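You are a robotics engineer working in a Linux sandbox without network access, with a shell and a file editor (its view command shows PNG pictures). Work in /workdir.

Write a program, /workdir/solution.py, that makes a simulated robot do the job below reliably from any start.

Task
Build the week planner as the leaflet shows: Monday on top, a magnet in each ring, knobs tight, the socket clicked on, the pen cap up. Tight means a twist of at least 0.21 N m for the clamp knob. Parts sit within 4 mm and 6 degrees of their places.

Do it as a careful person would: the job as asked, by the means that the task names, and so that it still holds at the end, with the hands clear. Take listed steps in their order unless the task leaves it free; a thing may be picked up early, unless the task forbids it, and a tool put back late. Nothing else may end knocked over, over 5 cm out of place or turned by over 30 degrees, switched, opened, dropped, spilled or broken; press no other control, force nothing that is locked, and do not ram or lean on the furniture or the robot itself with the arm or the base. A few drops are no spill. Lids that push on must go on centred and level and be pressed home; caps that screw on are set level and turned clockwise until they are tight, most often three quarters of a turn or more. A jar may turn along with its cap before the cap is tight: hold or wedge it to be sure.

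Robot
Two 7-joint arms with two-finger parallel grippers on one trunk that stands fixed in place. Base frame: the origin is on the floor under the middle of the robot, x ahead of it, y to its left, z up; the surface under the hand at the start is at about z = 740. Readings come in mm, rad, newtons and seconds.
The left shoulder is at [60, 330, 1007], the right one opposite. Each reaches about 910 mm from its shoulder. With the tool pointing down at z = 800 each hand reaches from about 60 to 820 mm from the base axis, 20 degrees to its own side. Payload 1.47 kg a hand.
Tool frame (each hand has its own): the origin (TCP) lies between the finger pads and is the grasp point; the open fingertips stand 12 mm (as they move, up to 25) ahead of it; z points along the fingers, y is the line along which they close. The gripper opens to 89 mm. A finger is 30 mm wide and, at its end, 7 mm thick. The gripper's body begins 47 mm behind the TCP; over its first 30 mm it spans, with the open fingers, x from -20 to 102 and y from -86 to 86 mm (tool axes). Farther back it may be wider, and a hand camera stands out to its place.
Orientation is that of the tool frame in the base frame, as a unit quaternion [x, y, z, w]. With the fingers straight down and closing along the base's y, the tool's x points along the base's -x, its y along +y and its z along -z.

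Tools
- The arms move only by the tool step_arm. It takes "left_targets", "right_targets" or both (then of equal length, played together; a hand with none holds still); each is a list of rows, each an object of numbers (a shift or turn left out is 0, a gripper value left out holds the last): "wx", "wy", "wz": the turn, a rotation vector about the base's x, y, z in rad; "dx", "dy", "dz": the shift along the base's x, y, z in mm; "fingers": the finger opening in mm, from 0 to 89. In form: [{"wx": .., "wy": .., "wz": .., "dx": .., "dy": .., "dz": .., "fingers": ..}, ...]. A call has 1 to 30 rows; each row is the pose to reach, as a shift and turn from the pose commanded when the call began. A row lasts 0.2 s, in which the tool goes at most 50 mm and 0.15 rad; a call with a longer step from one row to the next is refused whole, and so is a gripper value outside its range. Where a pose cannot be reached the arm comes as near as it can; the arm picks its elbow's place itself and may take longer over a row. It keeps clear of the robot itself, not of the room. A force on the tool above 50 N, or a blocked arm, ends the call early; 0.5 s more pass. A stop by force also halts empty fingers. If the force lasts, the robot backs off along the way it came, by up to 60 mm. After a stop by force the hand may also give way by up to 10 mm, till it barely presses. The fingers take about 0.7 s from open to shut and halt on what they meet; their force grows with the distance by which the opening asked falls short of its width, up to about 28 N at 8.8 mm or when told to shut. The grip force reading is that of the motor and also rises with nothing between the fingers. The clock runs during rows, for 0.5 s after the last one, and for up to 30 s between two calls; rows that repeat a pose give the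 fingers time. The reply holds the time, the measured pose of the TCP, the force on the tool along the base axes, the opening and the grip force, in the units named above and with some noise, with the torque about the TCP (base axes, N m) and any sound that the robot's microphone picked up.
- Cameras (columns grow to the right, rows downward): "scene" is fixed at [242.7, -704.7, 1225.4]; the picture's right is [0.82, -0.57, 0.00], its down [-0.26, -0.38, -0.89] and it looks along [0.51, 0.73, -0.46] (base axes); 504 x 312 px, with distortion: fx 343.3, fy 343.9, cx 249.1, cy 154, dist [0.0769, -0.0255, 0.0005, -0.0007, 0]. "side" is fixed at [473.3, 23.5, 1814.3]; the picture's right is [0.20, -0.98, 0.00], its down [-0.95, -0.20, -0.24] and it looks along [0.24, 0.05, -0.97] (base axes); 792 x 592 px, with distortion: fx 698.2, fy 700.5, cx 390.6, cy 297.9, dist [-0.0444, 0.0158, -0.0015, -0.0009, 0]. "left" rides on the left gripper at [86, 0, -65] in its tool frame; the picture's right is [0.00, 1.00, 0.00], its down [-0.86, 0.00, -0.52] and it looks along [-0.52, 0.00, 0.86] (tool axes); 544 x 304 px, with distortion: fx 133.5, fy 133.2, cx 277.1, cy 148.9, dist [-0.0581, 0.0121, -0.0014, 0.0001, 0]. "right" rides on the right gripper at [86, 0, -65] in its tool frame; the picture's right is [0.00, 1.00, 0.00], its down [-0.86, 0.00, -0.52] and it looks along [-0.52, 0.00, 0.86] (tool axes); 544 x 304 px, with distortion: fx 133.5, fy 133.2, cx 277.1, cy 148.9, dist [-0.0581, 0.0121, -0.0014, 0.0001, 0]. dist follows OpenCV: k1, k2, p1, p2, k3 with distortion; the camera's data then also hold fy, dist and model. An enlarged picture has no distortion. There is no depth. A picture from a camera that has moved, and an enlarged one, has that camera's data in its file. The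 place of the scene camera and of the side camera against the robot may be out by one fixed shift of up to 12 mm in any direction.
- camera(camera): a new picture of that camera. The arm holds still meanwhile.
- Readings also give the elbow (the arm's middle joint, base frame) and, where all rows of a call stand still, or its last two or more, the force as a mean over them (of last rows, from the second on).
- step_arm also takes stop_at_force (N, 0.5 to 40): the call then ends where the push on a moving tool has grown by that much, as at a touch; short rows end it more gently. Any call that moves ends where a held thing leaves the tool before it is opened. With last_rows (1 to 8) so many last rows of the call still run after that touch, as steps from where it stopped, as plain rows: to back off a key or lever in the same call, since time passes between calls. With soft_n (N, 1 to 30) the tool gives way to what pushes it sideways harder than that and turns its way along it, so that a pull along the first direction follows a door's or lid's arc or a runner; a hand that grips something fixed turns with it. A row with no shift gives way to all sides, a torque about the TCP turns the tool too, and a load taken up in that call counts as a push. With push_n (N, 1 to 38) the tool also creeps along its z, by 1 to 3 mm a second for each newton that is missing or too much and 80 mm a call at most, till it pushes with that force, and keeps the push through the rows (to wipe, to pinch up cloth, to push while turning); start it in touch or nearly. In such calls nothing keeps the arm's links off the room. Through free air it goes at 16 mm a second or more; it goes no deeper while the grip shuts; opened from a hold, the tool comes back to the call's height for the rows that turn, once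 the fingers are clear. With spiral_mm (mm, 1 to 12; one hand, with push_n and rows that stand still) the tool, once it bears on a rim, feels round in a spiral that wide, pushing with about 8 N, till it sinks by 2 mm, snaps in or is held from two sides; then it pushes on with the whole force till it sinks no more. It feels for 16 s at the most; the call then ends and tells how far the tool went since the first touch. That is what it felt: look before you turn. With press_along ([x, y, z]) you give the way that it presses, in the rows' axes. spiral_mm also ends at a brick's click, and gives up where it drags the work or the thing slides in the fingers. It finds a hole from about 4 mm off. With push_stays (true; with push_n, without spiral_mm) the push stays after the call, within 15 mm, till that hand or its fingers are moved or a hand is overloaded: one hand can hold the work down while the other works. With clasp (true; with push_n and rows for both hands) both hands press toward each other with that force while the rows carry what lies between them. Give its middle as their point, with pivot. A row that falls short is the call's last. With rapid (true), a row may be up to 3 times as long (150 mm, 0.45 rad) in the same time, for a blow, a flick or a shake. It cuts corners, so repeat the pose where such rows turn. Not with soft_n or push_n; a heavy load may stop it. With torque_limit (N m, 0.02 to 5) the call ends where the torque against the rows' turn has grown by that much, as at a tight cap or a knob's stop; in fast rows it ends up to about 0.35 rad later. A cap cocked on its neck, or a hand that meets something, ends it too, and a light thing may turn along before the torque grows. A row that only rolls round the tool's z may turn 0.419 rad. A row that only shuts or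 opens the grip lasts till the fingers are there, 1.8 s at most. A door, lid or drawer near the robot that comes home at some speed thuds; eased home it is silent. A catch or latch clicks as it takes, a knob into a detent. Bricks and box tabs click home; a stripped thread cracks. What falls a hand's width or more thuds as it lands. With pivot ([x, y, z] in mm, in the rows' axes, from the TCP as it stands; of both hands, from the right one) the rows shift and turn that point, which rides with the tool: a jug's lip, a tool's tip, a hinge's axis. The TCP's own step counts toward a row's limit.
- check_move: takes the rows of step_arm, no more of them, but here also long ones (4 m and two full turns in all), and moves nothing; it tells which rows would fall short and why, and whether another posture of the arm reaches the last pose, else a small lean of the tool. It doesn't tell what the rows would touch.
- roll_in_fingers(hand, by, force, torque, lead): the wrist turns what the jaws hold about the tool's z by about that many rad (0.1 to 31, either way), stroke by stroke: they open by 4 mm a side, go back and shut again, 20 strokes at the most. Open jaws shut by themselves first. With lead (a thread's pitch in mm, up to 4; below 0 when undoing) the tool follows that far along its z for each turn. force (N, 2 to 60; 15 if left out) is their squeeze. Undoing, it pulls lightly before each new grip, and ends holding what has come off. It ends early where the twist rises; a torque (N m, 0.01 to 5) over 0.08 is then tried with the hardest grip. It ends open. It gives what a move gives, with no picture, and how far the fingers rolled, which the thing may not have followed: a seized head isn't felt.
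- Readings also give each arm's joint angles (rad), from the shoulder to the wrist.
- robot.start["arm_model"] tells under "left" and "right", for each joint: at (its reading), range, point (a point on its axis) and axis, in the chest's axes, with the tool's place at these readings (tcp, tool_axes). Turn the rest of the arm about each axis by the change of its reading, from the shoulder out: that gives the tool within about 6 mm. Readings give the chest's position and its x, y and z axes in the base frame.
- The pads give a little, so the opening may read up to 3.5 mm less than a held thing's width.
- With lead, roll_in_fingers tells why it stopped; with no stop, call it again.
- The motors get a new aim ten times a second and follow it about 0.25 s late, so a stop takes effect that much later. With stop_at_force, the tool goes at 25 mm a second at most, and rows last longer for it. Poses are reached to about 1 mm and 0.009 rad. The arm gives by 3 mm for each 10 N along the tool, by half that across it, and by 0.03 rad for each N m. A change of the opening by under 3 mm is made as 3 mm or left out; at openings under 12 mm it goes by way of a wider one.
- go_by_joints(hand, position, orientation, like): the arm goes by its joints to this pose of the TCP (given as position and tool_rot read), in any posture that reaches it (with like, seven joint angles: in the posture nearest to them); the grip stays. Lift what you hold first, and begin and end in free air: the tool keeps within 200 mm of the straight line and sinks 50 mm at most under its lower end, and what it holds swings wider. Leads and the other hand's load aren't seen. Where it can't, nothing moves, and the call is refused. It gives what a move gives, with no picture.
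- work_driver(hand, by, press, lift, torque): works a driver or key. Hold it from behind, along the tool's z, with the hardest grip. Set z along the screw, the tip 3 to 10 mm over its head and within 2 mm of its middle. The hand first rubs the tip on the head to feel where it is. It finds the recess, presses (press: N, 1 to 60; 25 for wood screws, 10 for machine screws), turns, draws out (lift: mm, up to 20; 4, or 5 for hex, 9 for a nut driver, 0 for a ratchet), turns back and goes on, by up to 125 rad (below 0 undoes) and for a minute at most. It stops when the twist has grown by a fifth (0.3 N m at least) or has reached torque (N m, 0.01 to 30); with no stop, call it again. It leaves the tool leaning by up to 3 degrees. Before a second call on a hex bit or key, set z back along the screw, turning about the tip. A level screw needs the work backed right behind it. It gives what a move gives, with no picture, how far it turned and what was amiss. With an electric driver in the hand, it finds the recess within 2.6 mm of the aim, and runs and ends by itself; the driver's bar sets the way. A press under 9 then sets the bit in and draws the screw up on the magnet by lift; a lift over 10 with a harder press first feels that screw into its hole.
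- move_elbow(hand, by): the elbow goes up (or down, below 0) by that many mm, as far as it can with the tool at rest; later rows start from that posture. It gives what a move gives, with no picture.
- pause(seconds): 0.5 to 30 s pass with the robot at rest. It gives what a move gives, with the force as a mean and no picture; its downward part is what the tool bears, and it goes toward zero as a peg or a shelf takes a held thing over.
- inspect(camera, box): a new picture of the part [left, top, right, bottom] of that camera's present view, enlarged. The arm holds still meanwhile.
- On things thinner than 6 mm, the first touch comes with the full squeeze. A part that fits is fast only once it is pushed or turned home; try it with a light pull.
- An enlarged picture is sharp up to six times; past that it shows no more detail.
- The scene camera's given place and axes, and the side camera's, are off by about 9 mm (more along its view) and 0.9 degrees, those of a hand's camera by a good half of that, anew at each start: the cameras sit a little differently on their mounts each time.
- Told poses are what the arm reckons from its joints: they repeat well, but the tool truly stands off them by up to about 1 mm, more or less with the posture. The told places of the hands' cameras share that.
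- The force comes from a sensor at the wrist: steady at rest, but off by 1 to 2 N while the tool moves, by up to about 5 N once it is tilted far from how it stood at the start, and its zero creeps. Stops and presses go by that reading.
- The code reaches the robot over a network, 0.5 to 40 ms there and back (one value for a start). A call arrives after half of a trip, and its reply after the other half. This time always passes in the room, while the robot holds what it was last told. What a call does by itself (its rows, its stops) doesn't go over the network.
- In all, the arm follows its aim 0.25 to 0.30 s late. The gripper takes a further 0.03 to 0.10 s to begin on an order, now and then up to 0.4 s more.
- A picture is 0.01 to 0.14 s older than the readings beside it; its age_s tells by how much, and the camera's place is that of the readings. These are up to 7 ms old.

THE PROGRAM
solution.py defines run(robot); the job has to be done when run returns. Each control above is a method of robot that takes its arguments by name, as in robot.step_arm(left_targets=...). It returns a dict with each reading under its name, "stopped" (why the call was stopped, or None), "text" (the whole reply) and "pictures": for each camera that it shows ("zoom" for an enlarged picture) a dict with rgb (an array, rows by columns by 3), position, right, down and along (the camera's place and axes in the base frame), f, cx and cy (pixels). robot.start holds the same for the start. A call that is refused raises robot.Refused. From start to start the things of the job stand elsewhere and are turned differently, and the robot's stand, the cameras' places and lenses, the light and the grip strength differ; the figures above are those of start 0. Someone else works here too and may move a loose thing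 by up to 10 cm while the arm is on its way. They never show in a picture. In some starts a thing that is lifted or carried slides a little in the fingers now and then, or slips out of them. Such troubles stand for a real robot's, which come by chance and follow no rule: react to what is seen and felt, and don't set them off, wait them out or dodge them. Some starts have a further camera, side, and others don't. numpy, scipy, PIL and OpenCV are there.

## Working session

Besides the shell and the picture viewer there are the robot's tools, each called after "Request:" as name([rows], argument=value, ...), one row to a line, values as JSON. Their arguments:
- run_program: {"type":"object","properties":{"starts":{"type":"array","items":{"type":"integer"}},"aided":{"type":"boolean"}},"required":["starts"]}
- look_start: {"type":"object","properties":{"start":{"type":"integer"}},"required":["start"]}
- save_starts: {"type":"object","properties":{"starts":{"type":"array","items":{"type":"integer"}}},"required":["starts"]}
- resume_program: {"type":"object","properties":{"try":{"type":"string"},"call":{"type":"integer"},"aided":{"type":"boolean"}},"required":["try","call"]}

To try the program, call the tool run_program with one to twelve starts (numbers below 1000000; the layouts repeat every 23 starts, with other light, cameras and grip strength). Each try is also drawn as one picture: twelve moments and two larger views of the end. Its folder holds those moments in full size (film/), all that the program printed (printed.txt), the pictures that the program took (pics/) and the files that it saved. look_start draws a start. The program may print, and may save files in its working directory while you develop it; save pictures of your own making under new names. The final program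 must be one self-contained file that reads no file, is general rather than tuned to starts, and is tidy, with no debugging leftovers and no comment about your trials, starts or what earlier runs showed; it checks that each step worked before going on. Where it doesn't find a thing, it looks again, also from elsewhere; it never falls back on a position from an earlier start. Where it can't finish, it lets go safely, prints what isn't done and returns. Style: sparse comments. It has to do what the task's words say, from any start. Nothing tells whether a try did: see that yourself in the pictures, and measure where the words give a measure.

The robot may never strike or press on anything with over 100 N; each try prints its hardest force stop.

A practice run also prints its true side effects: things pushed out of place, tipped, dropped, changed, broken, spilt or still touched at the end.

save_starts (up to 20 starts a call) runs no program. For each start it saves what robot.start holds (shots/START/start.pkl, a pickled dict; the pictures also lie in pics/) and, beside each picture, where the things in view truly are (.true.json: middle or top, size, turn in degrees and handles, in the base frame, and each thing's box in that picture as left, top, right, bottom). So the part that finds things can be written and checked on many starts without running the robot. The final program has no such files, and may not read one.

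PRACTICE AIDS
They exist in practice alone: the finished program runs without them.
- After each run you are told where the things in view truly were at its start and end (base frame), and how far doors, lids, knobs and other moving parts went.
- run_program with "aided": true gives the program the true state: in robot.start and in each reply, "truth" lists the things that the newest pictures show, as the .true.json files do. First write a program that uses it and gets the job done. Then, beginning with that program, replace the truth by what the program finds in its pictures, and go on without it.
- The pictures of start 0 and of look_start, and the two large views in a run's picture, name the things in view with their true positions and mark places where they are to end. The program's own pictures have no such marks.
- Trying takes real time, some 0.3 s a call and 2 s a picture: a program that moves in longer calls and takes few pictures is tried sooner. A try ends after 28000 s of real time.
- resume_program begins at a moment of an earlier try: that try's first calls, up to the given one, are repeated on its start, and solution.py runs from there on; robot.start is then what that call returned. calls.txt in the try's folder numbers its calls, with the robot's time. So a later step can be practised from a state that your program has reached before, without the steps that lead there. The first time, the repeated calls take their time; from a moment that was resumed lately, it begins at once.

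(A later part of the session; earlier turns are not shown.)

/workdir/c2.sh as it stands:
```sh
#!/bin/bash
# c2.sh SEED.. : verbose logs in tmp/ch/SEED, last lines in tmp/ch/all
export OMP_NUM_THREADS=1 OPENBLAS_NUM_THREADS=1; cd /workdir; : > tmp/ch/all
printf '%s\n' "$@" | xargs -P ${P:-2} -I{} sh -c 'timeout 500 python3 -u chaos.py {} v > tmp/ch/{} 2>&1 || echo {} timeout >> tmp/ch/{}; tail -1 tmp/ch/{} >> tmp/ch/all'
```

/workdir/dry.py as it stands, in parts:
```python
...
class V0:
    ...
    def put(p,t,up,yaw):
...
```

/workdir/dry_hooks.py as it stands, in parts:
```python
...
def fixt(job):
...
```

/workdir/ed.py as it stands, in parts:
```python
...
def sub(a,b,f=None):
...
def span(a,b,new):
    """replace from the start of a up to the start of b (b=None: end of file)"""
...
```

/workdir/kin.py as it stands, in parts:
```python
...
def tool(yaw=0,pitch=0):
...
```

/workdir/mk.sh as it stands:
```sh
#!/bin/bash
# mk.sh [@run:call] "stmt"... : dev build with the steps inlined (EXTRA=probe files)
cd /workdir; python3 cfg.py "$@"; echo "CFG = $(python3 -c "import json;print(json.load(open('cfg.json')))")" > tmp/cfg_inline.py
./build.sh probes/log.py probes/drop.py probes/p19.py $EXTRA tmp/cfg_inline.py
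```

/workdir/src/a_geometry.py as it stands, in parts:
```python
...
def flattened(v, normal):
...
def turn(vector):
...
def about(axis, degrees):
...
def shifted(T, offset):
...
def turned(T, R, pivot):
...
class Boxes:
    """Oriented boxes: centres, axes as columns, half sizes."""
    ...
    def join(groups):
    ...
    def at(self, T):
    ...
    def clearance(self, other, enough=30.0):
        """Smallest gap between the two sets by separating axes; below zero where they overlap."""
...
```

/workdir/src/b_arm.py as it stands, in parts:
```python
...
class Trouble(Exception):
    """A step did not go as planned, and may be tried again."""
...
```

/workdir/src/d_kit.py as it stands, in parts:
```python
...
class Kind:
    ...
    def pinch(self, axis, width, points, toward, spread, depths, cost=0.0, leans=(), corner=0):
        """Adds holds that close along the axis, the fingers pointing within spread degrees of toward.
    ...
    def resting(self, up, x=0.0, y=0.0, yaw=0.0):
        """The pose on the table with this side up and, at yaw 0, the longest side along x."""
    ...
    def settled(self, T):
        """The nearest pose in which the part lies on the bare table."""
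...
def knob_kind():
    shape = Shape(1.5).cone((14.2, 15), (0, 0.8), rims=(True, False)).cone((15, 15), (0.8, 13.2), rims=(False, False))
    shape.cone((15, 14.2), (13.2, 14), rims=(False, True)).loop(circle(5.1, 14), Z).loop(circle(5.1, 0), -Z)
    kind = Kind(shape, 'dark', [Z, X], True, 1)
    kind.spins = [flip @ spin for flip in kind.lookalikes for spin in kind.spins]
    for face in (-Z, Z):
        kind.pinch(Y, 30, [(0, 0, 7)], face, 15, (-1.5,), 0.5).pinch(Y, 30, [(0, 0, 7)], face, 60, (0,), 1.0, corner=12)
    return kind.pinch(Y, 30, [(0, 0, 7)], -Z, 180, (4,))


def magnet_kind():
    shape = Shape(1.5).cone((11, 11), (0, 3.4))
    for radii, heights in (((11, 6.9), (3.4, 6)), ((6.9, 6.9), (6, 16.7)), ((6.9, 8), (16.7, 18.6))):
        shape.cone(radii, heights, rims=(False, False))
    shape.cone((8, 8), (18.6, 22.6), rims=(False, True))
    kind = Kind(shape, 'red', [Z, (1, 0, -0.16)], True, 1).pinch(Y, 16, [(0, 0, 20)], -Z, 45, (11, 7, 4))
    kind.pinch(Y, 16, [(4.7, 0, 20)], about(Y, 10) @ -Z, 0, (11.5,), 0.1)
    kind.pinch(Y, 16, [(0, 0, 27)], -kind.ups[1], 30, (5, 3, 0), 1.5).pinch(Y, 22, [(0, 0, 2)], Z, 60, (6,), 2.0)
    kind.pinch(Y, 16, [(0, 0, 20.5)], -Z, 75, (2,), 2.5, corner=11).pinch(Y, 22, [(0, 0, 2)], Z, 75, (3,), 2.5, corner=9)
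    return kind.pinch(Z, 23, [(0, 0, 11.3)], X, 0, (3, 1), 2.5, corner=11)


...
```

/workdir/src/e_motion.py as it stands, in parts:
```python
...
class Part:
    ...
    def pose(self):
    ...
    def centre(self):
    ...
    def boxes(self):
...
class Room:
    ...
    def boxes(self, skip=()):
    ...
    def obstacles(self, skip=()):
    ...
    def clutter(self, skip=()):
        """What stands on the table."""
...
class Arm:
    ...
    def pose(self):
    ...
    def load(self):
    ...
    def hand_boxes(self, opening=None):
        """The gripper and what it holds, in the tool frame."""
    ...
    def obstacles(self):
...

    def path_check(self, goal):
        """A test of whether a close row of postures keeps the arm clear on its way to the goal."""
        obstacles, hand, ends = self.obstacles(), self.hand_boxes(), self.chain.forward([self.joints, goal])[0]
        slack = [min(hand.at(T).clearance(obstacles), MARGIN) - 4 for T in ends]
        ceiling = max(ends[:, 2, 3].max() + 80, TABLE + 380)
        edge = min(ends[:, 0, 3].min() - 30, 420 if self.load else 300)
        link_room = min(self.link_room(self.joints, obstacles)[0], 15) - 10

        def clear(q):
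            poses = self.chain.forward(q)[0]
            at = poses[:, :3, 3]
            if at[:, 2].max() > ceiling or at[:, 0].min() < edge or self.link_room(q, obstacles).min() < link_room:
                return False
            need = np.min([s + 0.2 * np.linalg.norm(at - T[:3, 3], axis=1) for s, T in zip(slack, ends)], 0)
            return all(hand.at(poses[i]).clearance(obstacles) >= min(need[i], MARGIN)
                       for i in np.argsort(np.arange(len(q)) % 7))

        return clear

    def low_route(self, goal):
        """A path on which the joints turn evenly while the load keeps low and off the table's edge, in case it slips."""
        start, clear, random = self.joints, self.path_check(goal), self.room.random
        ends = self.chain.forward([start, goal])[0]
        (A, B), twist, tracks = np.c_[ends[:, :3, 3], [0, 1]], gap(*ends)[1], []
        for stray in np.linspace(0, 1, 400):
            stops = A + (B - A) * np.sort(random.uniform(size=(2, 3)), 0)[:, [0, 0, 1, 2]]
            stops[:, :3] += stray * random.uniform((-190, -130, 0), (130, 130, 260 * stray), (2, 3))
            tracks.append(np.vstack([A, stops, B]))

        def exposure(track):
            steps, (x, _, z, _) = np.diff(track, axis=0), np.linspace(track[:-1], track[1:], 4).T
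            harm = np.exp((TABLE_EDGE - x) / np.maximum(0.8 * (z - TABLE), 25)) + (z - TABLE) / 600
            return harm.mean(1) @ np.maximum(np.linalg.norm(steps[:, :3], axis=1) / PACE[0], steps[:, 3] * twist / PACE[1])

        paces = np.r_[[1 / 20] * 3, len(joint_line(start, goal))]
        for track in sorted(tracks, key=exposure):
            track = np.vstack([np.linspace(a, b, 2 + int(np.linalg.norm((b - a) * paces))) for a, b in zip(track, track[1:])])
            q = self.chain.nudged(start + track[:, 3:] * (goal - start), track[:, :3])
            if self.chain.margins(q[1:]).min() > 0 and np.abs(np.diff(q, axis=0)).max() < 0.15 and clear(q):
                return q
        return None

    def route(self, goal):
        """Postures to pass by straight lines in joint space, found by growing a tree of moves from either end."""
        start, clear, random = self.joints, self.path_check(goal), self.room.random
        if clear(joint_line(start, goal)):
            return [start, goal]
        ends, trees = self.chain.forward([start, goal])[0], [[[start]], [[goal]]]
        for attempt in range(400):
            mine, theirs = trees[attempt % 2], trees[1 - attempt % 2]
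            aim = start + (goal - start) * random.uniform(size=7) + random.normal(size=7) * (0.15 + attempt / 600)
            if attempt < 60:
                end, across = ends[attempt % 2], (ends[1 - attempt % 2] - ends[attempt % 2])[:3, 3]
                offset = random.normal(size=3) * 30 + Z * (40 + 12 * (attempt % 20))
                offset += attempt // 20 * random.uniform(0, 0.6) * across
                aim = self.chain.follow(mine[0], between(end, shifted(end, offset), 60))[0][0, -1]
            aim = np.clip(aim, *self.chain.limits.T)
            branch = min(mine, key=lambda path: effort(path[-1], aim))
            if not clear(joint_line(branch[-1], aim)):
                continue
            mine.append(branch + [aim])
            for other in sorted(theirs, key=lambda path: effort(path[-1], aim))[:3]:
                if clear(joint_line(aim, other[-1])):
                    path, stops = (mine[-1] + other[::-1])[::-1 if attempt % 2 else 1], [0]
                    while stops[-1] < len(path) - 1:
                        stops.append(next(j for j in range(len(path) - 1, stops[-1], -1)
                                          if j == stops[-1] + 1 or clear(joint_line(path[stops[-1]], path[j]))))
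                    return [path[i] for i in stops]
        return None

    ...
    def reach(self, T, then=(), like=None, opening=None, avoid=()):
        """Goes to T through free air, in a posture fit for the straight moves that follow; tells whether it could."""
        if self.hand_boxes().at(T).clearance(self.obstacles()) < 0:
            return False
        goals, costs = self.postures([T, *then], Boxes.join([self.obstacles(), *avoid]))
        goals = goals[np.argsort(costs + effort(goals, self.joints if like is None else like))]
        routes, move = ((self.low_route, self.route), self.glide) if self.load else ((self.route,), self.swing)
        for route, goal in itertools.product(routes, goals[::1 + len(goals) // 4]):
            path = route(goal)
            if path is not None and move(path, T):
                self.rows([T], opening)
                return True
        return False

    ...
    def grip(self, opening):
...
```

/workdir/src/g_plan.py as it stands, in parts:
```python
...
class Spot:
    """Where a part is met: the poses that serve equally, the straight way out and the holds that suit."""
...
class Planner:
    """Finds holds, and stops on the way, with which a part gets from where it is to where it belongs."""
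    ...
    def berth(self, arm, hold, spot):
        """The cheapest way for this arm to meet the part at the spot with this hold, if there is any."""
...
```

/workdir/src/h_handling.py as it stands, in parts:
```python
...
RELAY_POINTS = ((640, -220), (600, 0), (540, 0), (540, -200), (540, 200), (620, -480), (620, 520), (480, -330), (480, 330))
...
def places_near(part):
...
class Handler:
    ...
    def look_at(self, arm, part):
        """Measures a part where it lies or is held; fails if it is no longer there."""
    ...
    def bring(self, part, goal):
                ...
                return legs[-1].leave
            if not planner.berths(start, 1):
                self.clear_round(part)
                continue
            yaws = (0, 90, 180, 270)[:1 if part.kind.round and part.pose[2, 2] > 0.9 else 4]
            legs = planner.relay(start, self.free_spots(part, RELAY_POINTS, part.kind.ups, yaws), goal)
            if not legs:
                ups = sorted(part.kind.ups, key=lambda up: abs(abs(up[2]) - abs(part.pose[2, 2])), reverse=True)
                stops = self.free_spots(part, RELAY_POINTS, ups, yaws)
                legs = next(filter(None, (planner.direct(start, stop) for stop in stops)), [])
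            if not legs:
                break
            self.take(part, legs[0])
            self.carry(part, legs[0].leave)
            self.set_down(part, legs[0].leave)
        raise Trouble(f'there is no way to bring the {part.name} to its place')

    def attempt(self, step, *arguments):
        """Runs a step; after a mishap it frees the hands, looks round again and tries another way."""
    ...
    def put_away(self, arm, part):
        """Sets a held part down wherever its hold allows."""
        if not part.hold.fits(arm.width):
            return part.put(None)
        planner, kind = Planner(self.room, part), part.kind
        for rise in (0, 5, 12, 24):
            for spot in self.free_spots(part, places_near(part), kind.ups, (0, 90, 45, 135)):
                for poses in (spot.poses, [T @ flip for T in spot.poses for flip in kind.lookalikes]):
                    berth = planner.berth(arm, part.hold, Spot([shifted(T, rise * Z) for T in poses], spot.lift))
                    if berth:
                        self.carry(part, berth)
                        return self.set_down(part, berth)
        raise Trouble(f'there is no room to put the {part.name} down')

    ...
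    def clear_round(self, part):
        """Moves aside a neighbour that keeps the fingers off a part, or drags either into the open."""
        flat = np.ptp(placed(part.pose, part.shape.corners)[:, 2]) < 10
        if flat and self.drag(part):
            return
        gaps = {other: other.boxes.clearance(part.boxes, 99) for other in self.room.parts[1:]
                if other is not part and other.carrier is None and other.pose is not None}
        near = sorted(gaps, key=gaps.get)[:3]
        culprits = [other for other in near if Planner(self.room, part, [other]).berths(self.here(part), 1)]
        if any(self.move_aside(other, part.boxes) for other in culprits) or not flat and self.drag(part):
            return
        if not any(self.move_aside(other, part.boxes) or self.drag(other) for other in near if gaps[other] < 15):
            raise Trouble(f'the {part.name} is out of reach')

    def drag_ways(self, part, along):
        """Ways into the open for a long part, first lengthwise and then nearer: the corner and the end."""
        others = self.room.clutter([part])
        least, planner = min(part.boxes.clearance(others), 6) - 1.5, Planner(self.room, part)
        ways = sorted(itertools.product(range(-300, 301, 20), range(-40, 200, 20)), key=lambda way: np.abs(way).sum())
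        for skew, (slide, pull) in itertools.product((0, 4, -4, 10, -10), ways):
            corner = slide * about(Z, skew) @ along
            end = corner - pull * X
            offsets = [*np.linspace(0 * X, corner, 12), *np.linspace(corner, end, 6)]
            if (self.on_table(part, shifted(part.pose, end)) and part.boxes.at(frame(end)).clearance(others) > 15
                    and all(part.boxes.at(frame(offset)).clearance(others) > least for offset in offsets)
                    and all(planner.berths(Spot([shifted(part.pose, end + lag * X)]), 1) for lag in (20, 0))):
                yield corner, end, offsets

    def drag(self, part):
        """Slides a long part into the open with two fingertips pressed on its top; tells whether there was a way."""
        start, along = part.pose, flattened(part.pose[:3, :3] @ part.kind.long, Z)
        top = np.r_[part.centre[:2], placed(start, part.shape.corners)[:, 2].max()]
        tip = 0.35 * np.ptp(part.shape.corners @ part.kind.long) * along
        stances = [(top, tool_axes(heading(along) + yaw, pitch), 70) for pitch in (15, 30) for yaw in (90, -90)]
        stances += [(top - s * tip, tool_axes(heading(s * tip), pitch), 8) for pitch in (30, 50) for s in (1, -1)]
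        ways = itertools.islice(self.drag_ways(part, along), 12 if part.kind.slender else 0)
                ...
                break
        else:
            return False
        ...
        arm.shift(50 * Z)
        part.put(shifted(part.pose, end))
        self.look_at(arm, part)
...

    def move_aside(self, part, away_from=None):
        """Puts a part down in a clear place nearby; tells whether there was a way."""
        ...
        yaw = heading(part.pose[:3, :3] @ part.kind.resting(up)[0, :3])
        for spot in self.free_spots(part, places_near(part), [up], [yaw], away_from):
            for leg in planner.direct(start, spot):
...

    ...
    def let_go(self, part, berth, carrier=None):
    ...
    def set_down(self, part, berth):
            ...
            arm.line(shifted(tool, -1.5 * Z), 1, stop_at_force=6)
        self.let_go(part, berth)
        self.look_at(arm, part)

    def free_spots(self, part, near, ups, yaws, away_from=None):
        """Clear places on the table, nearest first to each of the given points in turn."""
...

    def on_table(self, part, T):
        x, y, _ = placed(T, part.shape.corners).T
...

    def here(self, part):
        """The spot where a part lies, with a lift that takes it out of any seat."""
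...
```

```bash
cd /workdir && cat > e3.py <<'E'
from ed import *
span('''    for face in (-Z, Z):
        kind.pinch(Y, 30,''','''def magnet_kind''','''    for slant in (45, 135, 225, 315):
        kind.pinch(Y, 30, [(0, 0, 7)], about(Y, slant) @ Z, 15, (0,), 1.0, corner=12)
    for face in (-Z, Z):
        kind.pinch(Y, 30, [(0, 0, 7)], face, 15, (-1.5,), 0.5)
    return kind.pinch(Y, 30, [(0, 0, 7)], -Z, 180, (4,))


''')
E
python3 e3.py; cat > t62.py <<'E'
from dry import *
import dry; dry.VERB=True
job=load('074_start2022',649); job.attempt(job.screw_knob,-1)
job=load('074_start1',199); w=job.strips[2]; f=job.strips[0]
f.put(turned(shifted(f.kind.resting(-Y,797,368,-91),1.5*Z),about(Y,-6),np.array([797,368,744.5])))
T=w.kind.resting(-Y,783,361,-92); T=turned(shifted(T,5.5*Z),about(Y,-6),np.array([783,361,748.5])); w.put(T)
job.attempt(job.slide_strip,0)
E
python3 t62.py 2>&1 | grep -v glide | ./sq
```

```text
 TAKE knob right c7.9 h[9 0 33] o50 [626 -391 773] z[0.5 -0.5 -0.71] x[0.5 -0.5 0.7] -> [540 292 773] z[0.18 0.68 -0.71] x[0.2 0.7 0.7]
 TAKE knob left c4.1 h[0 0 27] o50 [542 300 767] z[0 0 -1] x[0.3 -1 0] -> [644 156 980] z[0 0 -1] x[0.3 -1 0]
 drag False [797 368 745] [797 368 745] 0.8s
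 drag True [783 361 748] [750 561 748] 1.8s
 drag False [797 368 745] [797 368 745] 1.5s
 drag False [825 320 749] [825 320 749] 4.4s
 drag False [797 368 745] [797 368 745] 1.5s
 drag False [825 320 749] [825 320 749] 4.5s
 drag False [797 368 745] [797 368 745] 1.5s
 drag False [825 320 749] [825 320 749] 4.5s
 drag False [797 368 745] [797 368 745] 1.5s
 drag False [825 320 749] [825 320 749] 4.6s
 drag False [797 368 745] [797 368 745] 1.6s
 drag False [825 320 749] [825 320 749] 4.4s
 drag False [797 368 745] [797 368 745] 1.5s
 drag False [825 320 749] [825 320 749] 4.4s
 drag False [797 368 745] [797 368 745] 1.6s
 drag False [825 320 749] [825 320 749] 4.4s
 drag False [797 368 745] [797 368 745] 1.6s
 drag False [825 320 749] [825 320 749] 4.6s
 drag False [797 368 745] [797 368 745] 1.5s
 drag False [825 320 749] [825 320 749] 4.6s
Traceback (most recent call last):
 File "/workdir/t62.py", line 7, in <module>
 job.attempt(job.slide_strip,0)
 ~~~~~~~~~~~^^^^^^^^^^^^^^^^^^^
 File "<string>", line 1785, in attempt
 File "<string>", line 2070, in slide_strip
 File "<string>", line 2060, in fit_in
 File "<string>", line 1826, in insert
 File "<string>", line 1763, in bring
 File "<string>", line 1878, in clear_round
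lib.Trouble: the Friday strip is out of reach
```

```bash
cd /workdir && cat > t63.py <<'E'
from dry import *
job=load('074_start1',199); w=job.strips[2]; part=f=job.strips[0]; fixt(job)
f.put(turned(shifted(f.kind.resting(-Y,797,368,-91),1.5*Z),about(Y,-6),np.array([797,368,744.5])))
w.put(w.kind.resting(-Y,750,561,-92))
along=flattened(part.pose[:3, :3] @ part.kind.long, Z)
ways=list(itertools.islice(job.drag_ways(f,along),12)); print([e.round() for c,e,o in ways])
for p in job.room.parts: print(p.name,p.centre.round(),end='; ')
E
python3 t63.py | ./sq
```

```text
rack [671 356 742] [78 77 2] 0
leaflet [1049 -80 780] [153 219 40] -8
[]
base [632 18 761]; head rail [646 -279 750]; post [651 133 856]; post [652 -97 857]; Friday strip [797 368 745]; Thursday strip [576 313 756]; Wednesday strip [750 561 743]; Tuesday strip [644 355 759]; Monday strip [680 355 759]; pen [825 320 749]; socket [718 -333 764]; magnet [529 148 751]; magnet [543 -5 752]; magnet [536 34 751]; magnet [522 -86 751]; magnet [525 101 751]; eraser [887 -358 753]; knob [560 -369 747]; knob [699 -396 747]; 
```

```bash
cd /workdir && cat > e4.py <<'E'
from ed import *
sub('''        others = self.room.clutter([part])
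        least,''','''        others, lying = self.room.clutter([part]), part.kind.settled(part.pose)
        least,''')
sub("Spot([shifted(part.pose, end + lag * X)])","Spot([shifted(lying, end + lag * X)])")
sub("self.on_table(part, shifted(part.pose, end))","self.on_table(part, shifted(lying, end))")
sub("part.put(shifted(part.pose, end))","part.put(part.kind.settled(shifted(part.pose, end)))")
E
python3 e4.py; python3 t63.py | head -3 | ./sq; python3 t62.py 2>&1 | grep -v glide | ./sq | head -12; (./c2.sh $(seq 301 312) >/dev/null 2>&1; cat tmp/ch/all | ./sq | cut -c1-300)
```

```text
rack [671 356 742] [78 77 2] 0
leaflet [1049 -80 780] [153 219 40] -8
[array([-64., -220., 0]), array([-64., -240., 0]), array([-65., -260., 0]), array([-65., -280., 0]), array([-59., -219., 0]), array([-61., -239., 0]), array([-63., -259., 0]), array([-64., -279., 0])]
 TAKE knob right c7.9 h[9 0 33] o50 [626 -391 773] z[0.5 -0.5 -0.71] x[0.5 -0.5 0.7] -> [540 292 773] z[0.18 0.68 -0.71] x[0.2 0.7 0.7]
 TAKE knob left c4.1 h[0 0 27] o50 [542 300 767] z[0 0 -1] x[0.3 -1 0] -> [644 156 980] z[0 0 -1] x[0.3 -1 0]
 drag False [797 368 745] [797 368 745] 1.2s
 drag True [783 361 748] [730 561 743] 1.8s
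 drag False [797 368 745] [797 368 745] 2.4s
 drag False [825 320 749] [825 320 749] 4.4s
 drag False [797 368 745] [797 368 745] 2.4s
 drag False [825 320 749] [825 320 749] 4.4s
 drag False [797 368 745] [797 368 745] 2.4s
 drag False [825 320 749] [825 320 749] 4.3s
 drag False [797 368 745] [797 368 745] 2.4s
 drag False [825 320 749] [825 320 749] 4.3s
Still running in the background as job /tmp/bash_jobs.1000/ecdf8f4111ba (pid 13807).
```

```bash
cd /workdir; cat tmp/ch/all | ./sq | cut -c1-300; ps aux | grep chaos | grep -v grep | wc -l
```

```text
302 OK 701 77s
301 FAIL 22:fell pen[815 -97]u[1 0 0]; !right arm has no way to [783 -142 833] nolow:20 904 165s
303 OK nolow:14 nolow:22 short:14 729 119s
305 FAIL 9:fell head r[733 -251]u[0 0 1]; fell head r[732 36]u[0 0 1]; !head rail is out of reach 350 108s
304 FAIL 8:fell Monday[709 -11]u[0 0 1]; !Monday strip is out of reach nolow:4 short:4 326 144s
306 FAIL 11:fell knob[638 176]u[1 0 0]; !knob is out of reach 481 67s
307 OK 721 83s
309 OK 656 81s
310 OK 714 82s
311 FAIL 8:fell Monday[719 46]u[0 1 0]; !left arm has no way to [722 81 826] 418 62s
312 OK 696 76s
4
```

```bash
cd /workdir && pkill -f chaos.py; cat > e5.py <<'E'
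from ed import *
span('''        if not any(self.move_aside(other, part.boxes) or self.drag(other)''','''    def drag_ways(''','''        for other in [other for other in near if gaps[other] < 15]:
            if self.move_aside(other, part.boxes) or self.drag(other) and self.move_aside(other, part.boxes):
                return
        raise Trouble(f'the {part.name} is out of reach')

''')
E
python3 e5.py; python3 t62.py 2>&1 | grep -v glide | ./sq | head -12; for s in 301 311 308; do echo == $s; grep -v glide tmp/ch/$s | tail -12 | ./sq | cut -c1-200; done
```

```text
 TAKE knob right c7.9 h[9 0 33] o50 [626 -391 773] z[0.5 -0.5 -0.71] x[0.5 -0.5 0.7] -> [540 292 773] z[0.18 0.68 -0.71] x[0.2 0.7 0.7]
 TAKE knob left c4.1 h[0 0 27] o50 [542 300 767] z[0 0 -1] x[0.3 -1 0] -> [644 156 980] z[0 0 -1] x[0.3 -1 0]
 drag False [797 368 745] [797 368 745] 1.1s
 drag True [783 361 748] [730 561 743] 1.7s
 TAKE Wednesday strip left c6.2 h[35 -23 15] o50 [729 526 766] z[0 0 -1] x[0 -1 0] -> [541 525 766] z[0 0 -1] x[0 -1 0]
 drag True [797 368 745] [740 568 743] 1.8s
 TAKE Friday strip left c8.2 h[85 -23 15] o50 [739 483 766] z[0 0 -1] x[0 1 0] -> [553 20 899] z[0.14 -0.69 -0.71] x[1 -0.1 0.3]
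 TAKE Friday strip right c5.6 h[4 0 40] o26 [627 -20 921] z[0.49 0.67 -0.56] x[0.9 -0.3 0.4] -> [652 14 820] z[0 0.26 -0.97] x[0 1 0.3]
== 301
 STEP 22 the pen
 TAKE pen left c8.0 h[-20 0 67] o24 [820 320 771] z[0.26 0 -0.97] x[0 -1 0] -> [681 -78 834] z[0.71 -0.71 0] x[0 0 1]
 TROUBLE @
 TROUBLE the right arm has no way to [783 -142 833]
 TROUBLE the right arm has no way to [783 -142 833]
 TROUBLE the right arm has no way to [783 -142 833]
 TROUBLE the right arm has no way to [783 -142 833]
 TROUBLE the right arm has no way to [783 -142 833]
 TROUBLE the right arm has no way to [783 -142 833]
 TROUBLE the right arm has no way to [783 -142 833]
 TROUBLE the right arm has no way to [783 -142 833]
301 FAIL 22:fell pen[815 -97]u[1 0 0]; !right arm has no way to [783 -142 833] nolow:20 904 165s
== 311
 TROUBLE the left arm has no way to [722 81 826]
 TAKE Monday strip left c13.5 h[-35 23 15] o38 [722 81 766] z[0 0 -1] x[-0.1 -1 0] -> [503 37 1006] z[0.21 -0.67 -0.71] x[0.6 -0.5 0.7]
 TROUBLE the left arm has no way to [722 81 826]
 TAKE Monday strip left c14.1 h[-35 23 15] o38 [722 81 766] z[0 0 -1] x[0.1 1 0] -> [503 37 1006] z[0.21 -0.67 -0.71] x[-0.6 0.5 -0.7]
 TROUBLE the left arm has no way to [722 81 826]
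 TAKE Monday strip left c15.5 h[-35 23 15] o38 [722 81 766] z[0 0 -1] x[-0.1 -1 0] -> [503 37 1006] z[0.21 -0.67 -0.71] x[0.6 -0.5 0.7]
 TROUBLE the left arm has no way to [722 81 826]
 TAKE Monday strip left c16.1 h[-35 23 15] o38 [722 81 766] z[0 0 -1] x[0.1 1 0] -> [503 37 1006] z[0.21 -0.67 -0.71] x[-0.6 0.5 -0.7]
 TROUBLE the left arm has no way to [722 81 826]
 TAKE Monday strip left c17.5 h[-35 23 15] o38 [722 81 766] z[0 0 -1] x[-0.1 -1 0] -> [503 37 1006] z[0.21 -0.67 -0.71] x[0.6 -0.5 0.7]
 TROUBLE the left arm has no way to [722 81 826]
311 FAIL 8:fell Monday[719 46]u[0 1 0]; !left arm has no way to [722 81 826] 418 62s
== 308
 TAKE head rail right c6.5 h[16 0 35] o42 [767 -281 774] z[0.5 0.01 -0.87] x[0.9 0 0.5] -> [644 60 968] z[0 0.5 -0.87] x[0 0.9 0.5]
 STEP 10 the right knob
 TAKE knob right c5.3 h[0 0 27] o50 [566 -314 767] z[0 0 -1] x[1 0 0] -> [644 -76 980] z[0 0 -1] x[0 -1 0]
 STEP 11 the left knob
 TAKE knob right c6.3 h[7 0 -18] o50 [704 -386 772] z[0.25 0.07 -0.97] x[0.9 0.3 0.3] -> [544 234 772] z[0.13 0.22 -0.97] x[0.5 0.8 0.3]
 TROUBLE @
 TAKE knob right c3.5 h[19 0 12] o50 [678 -367 774] z[0.1 -0.24 -0.97] x[0.4 -0.9 0.3] -> [642 -220 774] z[0.26 0 -0.97] x[1 0 0.3]
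 TAKE knob right c2.2 h[19 0 12] o50 [642 -220 774] z[0.26 0 -0.97] x[1 0 0.3] -> [642 -220 774] z[0.26 0 -0.97] x[1 0 0.3]
 TAKE knob right c2.2 h[19 0 12] o50 [642 -220 774] z[0.26 0 -0.97] x[1 0 0.3] -> [642 -220 774] z[0.26 0 -0.97] x[1 0 0.3]
 TAKE knob right c2.2 h[19 0 12] o50 [642 -220 774] z[0.26 0 -0.97] x[1 0 0.3] -> [642 -220 774] z[0.26 0 -0.97] x[1 0 0.3]
 TROUBLE there is no way to bring the knob to its place
 TAKE knob right c2.7 h[20 0 7] o50 [647 -225 774] z[0 0.26 -0.97] x[1 0 0] -> [647 -225 774] z[0 0.26 -0.97] x[1 0 0]
```

```bash
cd /workdir && cat > t64.py <<'E'
from dry import *
import dry; dry.VERB=True
job=load('074_start2022',649); k=[p for p in job.knobs if p.carrier is None][0]
k.put(k.kind.resting(X,678,-400,20)); P=Planner(job.room,k); st=job.here(k)
stop=next(job.free_spots(k,RELAY_POINTS,[Z],[0]))
for h in P.holds:
    a,b=P.berth(job.room.right,h,st),P.berth(job.room.right,h,stop)
    if b: print(h.tool[:3,3].round(),h.tool[:3,2].round(2),round(h.cost,2),bool(a),bool(b))
job.attempt(job.screw_knob,-1)
E
timeout 300 python3 t64.py 2>&1 | grep -v glide | ./sq | head -60
```

```text
(no output)
```

```bash
cd /workdir && timeout 60 python3 -u t64.py > tmp/o.txt 2>&1; grep -v glide tmp/o.txt | ./sq | head -50
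```

```text
[0 0 -13] [0 0 1] 0.0 False True
[0 0 -13] [0 0 1] 0.0 False True
[0 0 27] [0 0 -1] 0.0 False True
[0 0 27] [0 0 -1] 0.0 False True
[0 0 33] [0 0 -1] 0.5 False True
[0 0 33] [0 0 -1] 0.5 False True
[0 0 -19] [0 0 1] 0.5 False True
[0 0 -19] [0 0 1] 0.5 False True
[-7 0 32] [0.26 0 -0.97] 0.67 False True
[-7 0 32] [0.26 0 -0.97] 0.67 False True
[7 0 32] [-0.26 0 -0.97] 0.67 False True
[7 0 32] [-0.26 0 -0.97] 0.67 False True
[7 0 -18] [-0.26 0 0.97] 0.67 False True
[7 0 -18] [-0.26 0 0.97] 0.67 False True
[-7 0 -18] [0.26 0 0.97] 0.67 False True
[-7 0 -18] [0.26 0 0.97] 0.67 False True
[-9 0 -19] [0.71 0 0.71] 1.0 False True
[-9 0 33] [0.71 0 -0.71] 1.0 False True
[9 0 33] [-0.71 0 -0.71] 1.0 False True
[9 0 -19] [-0.71 0 0.71] 1.0 False True
[-2 0 -20] [0.5 0 0.87] 1.17 False True
[-2 0 -20] [0.5 0 0.87] 1.17 False True
[-15 0 -15] [0.87 0 0.5] 1.17 False True
[-15 0 29] [0.87 0 -0.5] 1.17 False True
[-2 0 34] [0.5 0 -0.87] 1.17 False True
[-2 0 34] [0.5 0 -0.87] 1.17 False True
[2 0 34] [-0.5 0 -0.87] 1.17 False True
[2 0 34] [-0.5 0 -0.87] 1.17 False True
[15 0 29] [-0.87 0 -0.5] 1.17 False True
[15 0 -15] [-0.87 0 0.5] 1.17 False True
[2 0 -20] [-0.5 0 0.87] 1.17 False True
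[2 0 -20] [-0.5 0 0.87] 1.17 False True
```

```bash
cd /workdir && sed -i 's/678,-400,20/600,-240,20/' t64.py; timeout 60 python3 -u t64.py > tmp/o.txt 2>&1; grep -v glide tmp/o.txt | ./sq | tail -n +17 | head -30
```

```text
[-9 0 -19] [0.71 0 0.71] 1.0 False True
[-9 0 33] [0.71 0 -0.71] 1.0 False True
[9 0 33] [-0.71 0 -0.71] 1.0 False True
[9 0 -19] [-0.71 0 0.71] 1.0 False True
[-2 0 -20] [0.5 0 0.87] 1.17 False True
[-2 0 -20] [0.5 0 0.87] 1.17 False True
[-15 0 -15] [0.87 0 0.5] 1.17 False True
[-15 0 29] [0.87 0 -0.5] 1.17 False True
[-2 0 34] [0.5 0 -0.87] 1.17 False True
[-2 0 34] [0.5 0 -0.87] 1.17 False True
[2 0 34] [-0.5 0 -0.87] 1.17 False True
[2 0 34] [-0.5 0 -0.87] 1.17 False True
[15 0 29] [-0.87 0 -0.5] 1.17 False True
[15 0 -15] [-0.87 0 0.5] 1.17 False True
[2 0 -20] [-0.5 0 0.87] 1.17 False True
[2 0 -20] [-0.5 0 0.87] 1.17 False True
```

```bash
cd /workdir && grep -n 'MARGIN' src/*.py | head -3; cat > e6.py <<'E'
from ed import *
sub('''        kind.pinch(Y, 30, [(0, 0, 7)], about(Y, slant) @ Z, 15, (0,), 1.0, corner=12)
''','''        kind.pinch(Y, 30, [(0, 0, 7)], about(Y, slant) @ Z, 15, (0,), 1.0, corner=12)
        kind.pinch(Y, 30, [(0, 0, 7)], about(Y, slant) @ Z, 0, (0,), 1.5)
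''')
span('''    def free_spots(self''','''    def on_table''','''    def free_spots(self, part, near, ups, yaws, rises=(0,), away_from=None):
        """Clear places on the table or just over it, nearest first to each of the given points in turn."""
        taken = Boxes.join([self.room.clutter([part]), self.reserved, away_from or self.reserved])
        grid = np.array([(x, y) for x in np.arange(self.edge + 40, 800, 20) for y in range(-560, 580, 20)])
        for up, rise, yaw, point in itertools.product(ups, rises, yaws, near):
            for x, y in grid[np.argsort(np.linalg.norm(grid - point, axis=1))[:250]]:
                T = part.kind.resting(up, x, y, yaw)
                if self.on_table(part, T) and part.shape.boxes.at(T).clearance(taken) > 27:
                    yield Spot([shifted(T, rise * Z) @ spin for spin in part.kind.spins], (30 if part.kind.round else 45) * Z)
                    break

''')
sub("[up], [yaw], away_from)","[up], [yaw], away_from=away_from)")
sub('''self.free_spots(part, places_near(part), kind.ups, (0, 90, 45, 135)):''','''self.free_spots(part, places_near(part), kind.ups, (0, 90, 45, 135), [rise]):''')
sub("Spot([shifted(T, rise * Z) for T in poses], spot.lift)","Spot(poses, spot.lift)")
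sub("stops = self.free_spots(part, RELAY_POINTS, ups, yaws)","stops = self.free_spots(part, RELAY_POINTS, ups, yaws, (0, 9))")
sub('''        self.let_go(part, berth)
        self.look_at(arm, part)
''','''        self.let_go(part, berth)
        part.put(part.kind.settled(part.pose))
        self.look_at(arm, part)
''')
sub('''    def path_check(self, goal):
        """A test of whether a close row of postures keeps the arm clear on its way to the goal."""
''','''    def path_check(self, goal, flare=0.2):
        """A test of whether a close row of postures keeps the arm clear, by more the farther it is from either end."""
''')
sub("s + 0.2 * np.linalg.norm(at","s + flare * np.linalg.norm(at")
sub('''        for attempt in range(400):
            mine,''','''        for attempt in range(400):
            mine,''')
sub("    def route(self, goal):","    def route(self, goal, flare=0.2):")
sub('''        start, clear, random = self.joints, self.path_check(goal), self.room.random
        if clear''','''        start, clear, random = self.joints, self.path_check(goal, flare), self.room.random
        if clear''')
sub('''        routes, move = ((self.low_route, self.route), self.glide) if self.load else ((self.route,), self.swing)
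''','''        routes = [self.low_route] * bool(self.load) + [self.route, lambda goal: self.route(goal, 0.02)]
        move = self.glide if self.load else self.swing
''')
E
python3 e6.py; timeout 100 python3 -u t64.py > tmp/o.txt 2>&1; grep -v glide tmp/o.txt | ./sq | tail -3; grep -n 'route' probes/log.py dry_hooks.py | cut -c1-160; timeout 460 ./c2.sh 311 301;  cat tmp/ch/all | ./sq | cut -c1-300
```

```text
src/a_geometry.py:11:MARGIN = 22.0
src/e_motion.py:161:        slack = [min(hand.at(T).clearance(obstacles), MARGIN) - 4 for T in ends]
src/e_motion.py:172:            return all(hand.at(poses[i]).clearance(obstacles) >= min(need[i], MARGIN)
 TAKE knob right c7.1 h[22 0 22] o50 [586 -245 777] z[0.81 0.3 -0.5] x[0.5 0.2 0.9] -> [660 -220 771] z[0.5 0 -0.87] x[-0.9 0 -0.5]
 TAKE knob right c7.1 h[9 0 33] o50 [674 -218 773] z[0.68 -0.18 -0.71] x[0.7 -0.2 0.7] -> [540 292 773] z[0.18 0.68 -0.71] x[0.2 0.7 0.7]
 TAKE knob left c4.1 h[0 0 27] o50 [542 300 767] z[0 0 -1] x[0.3 -1 0] -> [644 156 980] z[0 0 -1] x[0.3 -1 0]
dry_hooks.py:44:_low=Arm.low_route; LT=[]
dry_hooks.py:47:    if r is None: say('    no low route'); s.room.robot.notes.append('nolow:'+s.room.robot.step)
dry_hooks.py:49:Arm.low_route=low
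311 FAIL 8:fell Monday[719 46]u[0 1 0]; !left arm has no way to [722 81 826] 418 61s
301 FAIL 22:fell pen[815 -97]u[1 0 0]; !right arm has no way to [783 -142 833] nolow:20 904 158s
```

```bash
cd /workdir && cat > e7.py <<'E'
from ed import *
sub('''    def path_check(self, goal, flare=0.2):
        """A test of whether a close row of postures keeps the arm clear, by more the farther it is from either end."""
''','''    def path_check(self, goal):
        """A test of whether a close row of postures keeps the arm clear on its way to the goal."""
''')
sub("s + flare * np.linalg.norm(at","s + 0.2 * np.linalg.norm(at")
sub("    def route(self, goal, flare=0.2):","    def route(self, goal):")
sub("self.path_check(goal, flare)","self.path_check(goal)")
sub('''        routes = [self.low_route] * bool(self.load) + [self.route, lambda goal: self.route(goal, 0.02)]
        move = self.glide if self.load else self.swing
''','''        routes, move = ((self.low_route, self.route), self.glide) if self.load else ((self.route,), self.swing)
''')
sub('''        if self.hand_boxes().at(T).clearance(self.obstacles()) < 0:
''','''        if opening is not None and opening < self.width and self.hand_boxes().at(T).clearance(self.obstacles()) < 10:
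            self.grip(opening)
        if self.hand_boxes().at(T).clearance(self.obstacles()) < 0:
''')
E
python3 e7.py; timeout 560 ./c2.sh 311 301;  cat tmp/ch/all | ./sq | cut -c1-300
```

```text
311 OK 703 77s
301 OK nolow:20 869 104s
```

```bash
cd /workdir; cp -r src bak/src_15b; timeout 280 python3 t13.py 074_start1 2>&1 | tail -3 | cut -c1-300; ./mk.sh "whole()"
```

```text
074_start1 10s Wednesday strip d4.6 x[ 0. -1.  0.] z[-0.  0.  1.]
2627 solution.py
```

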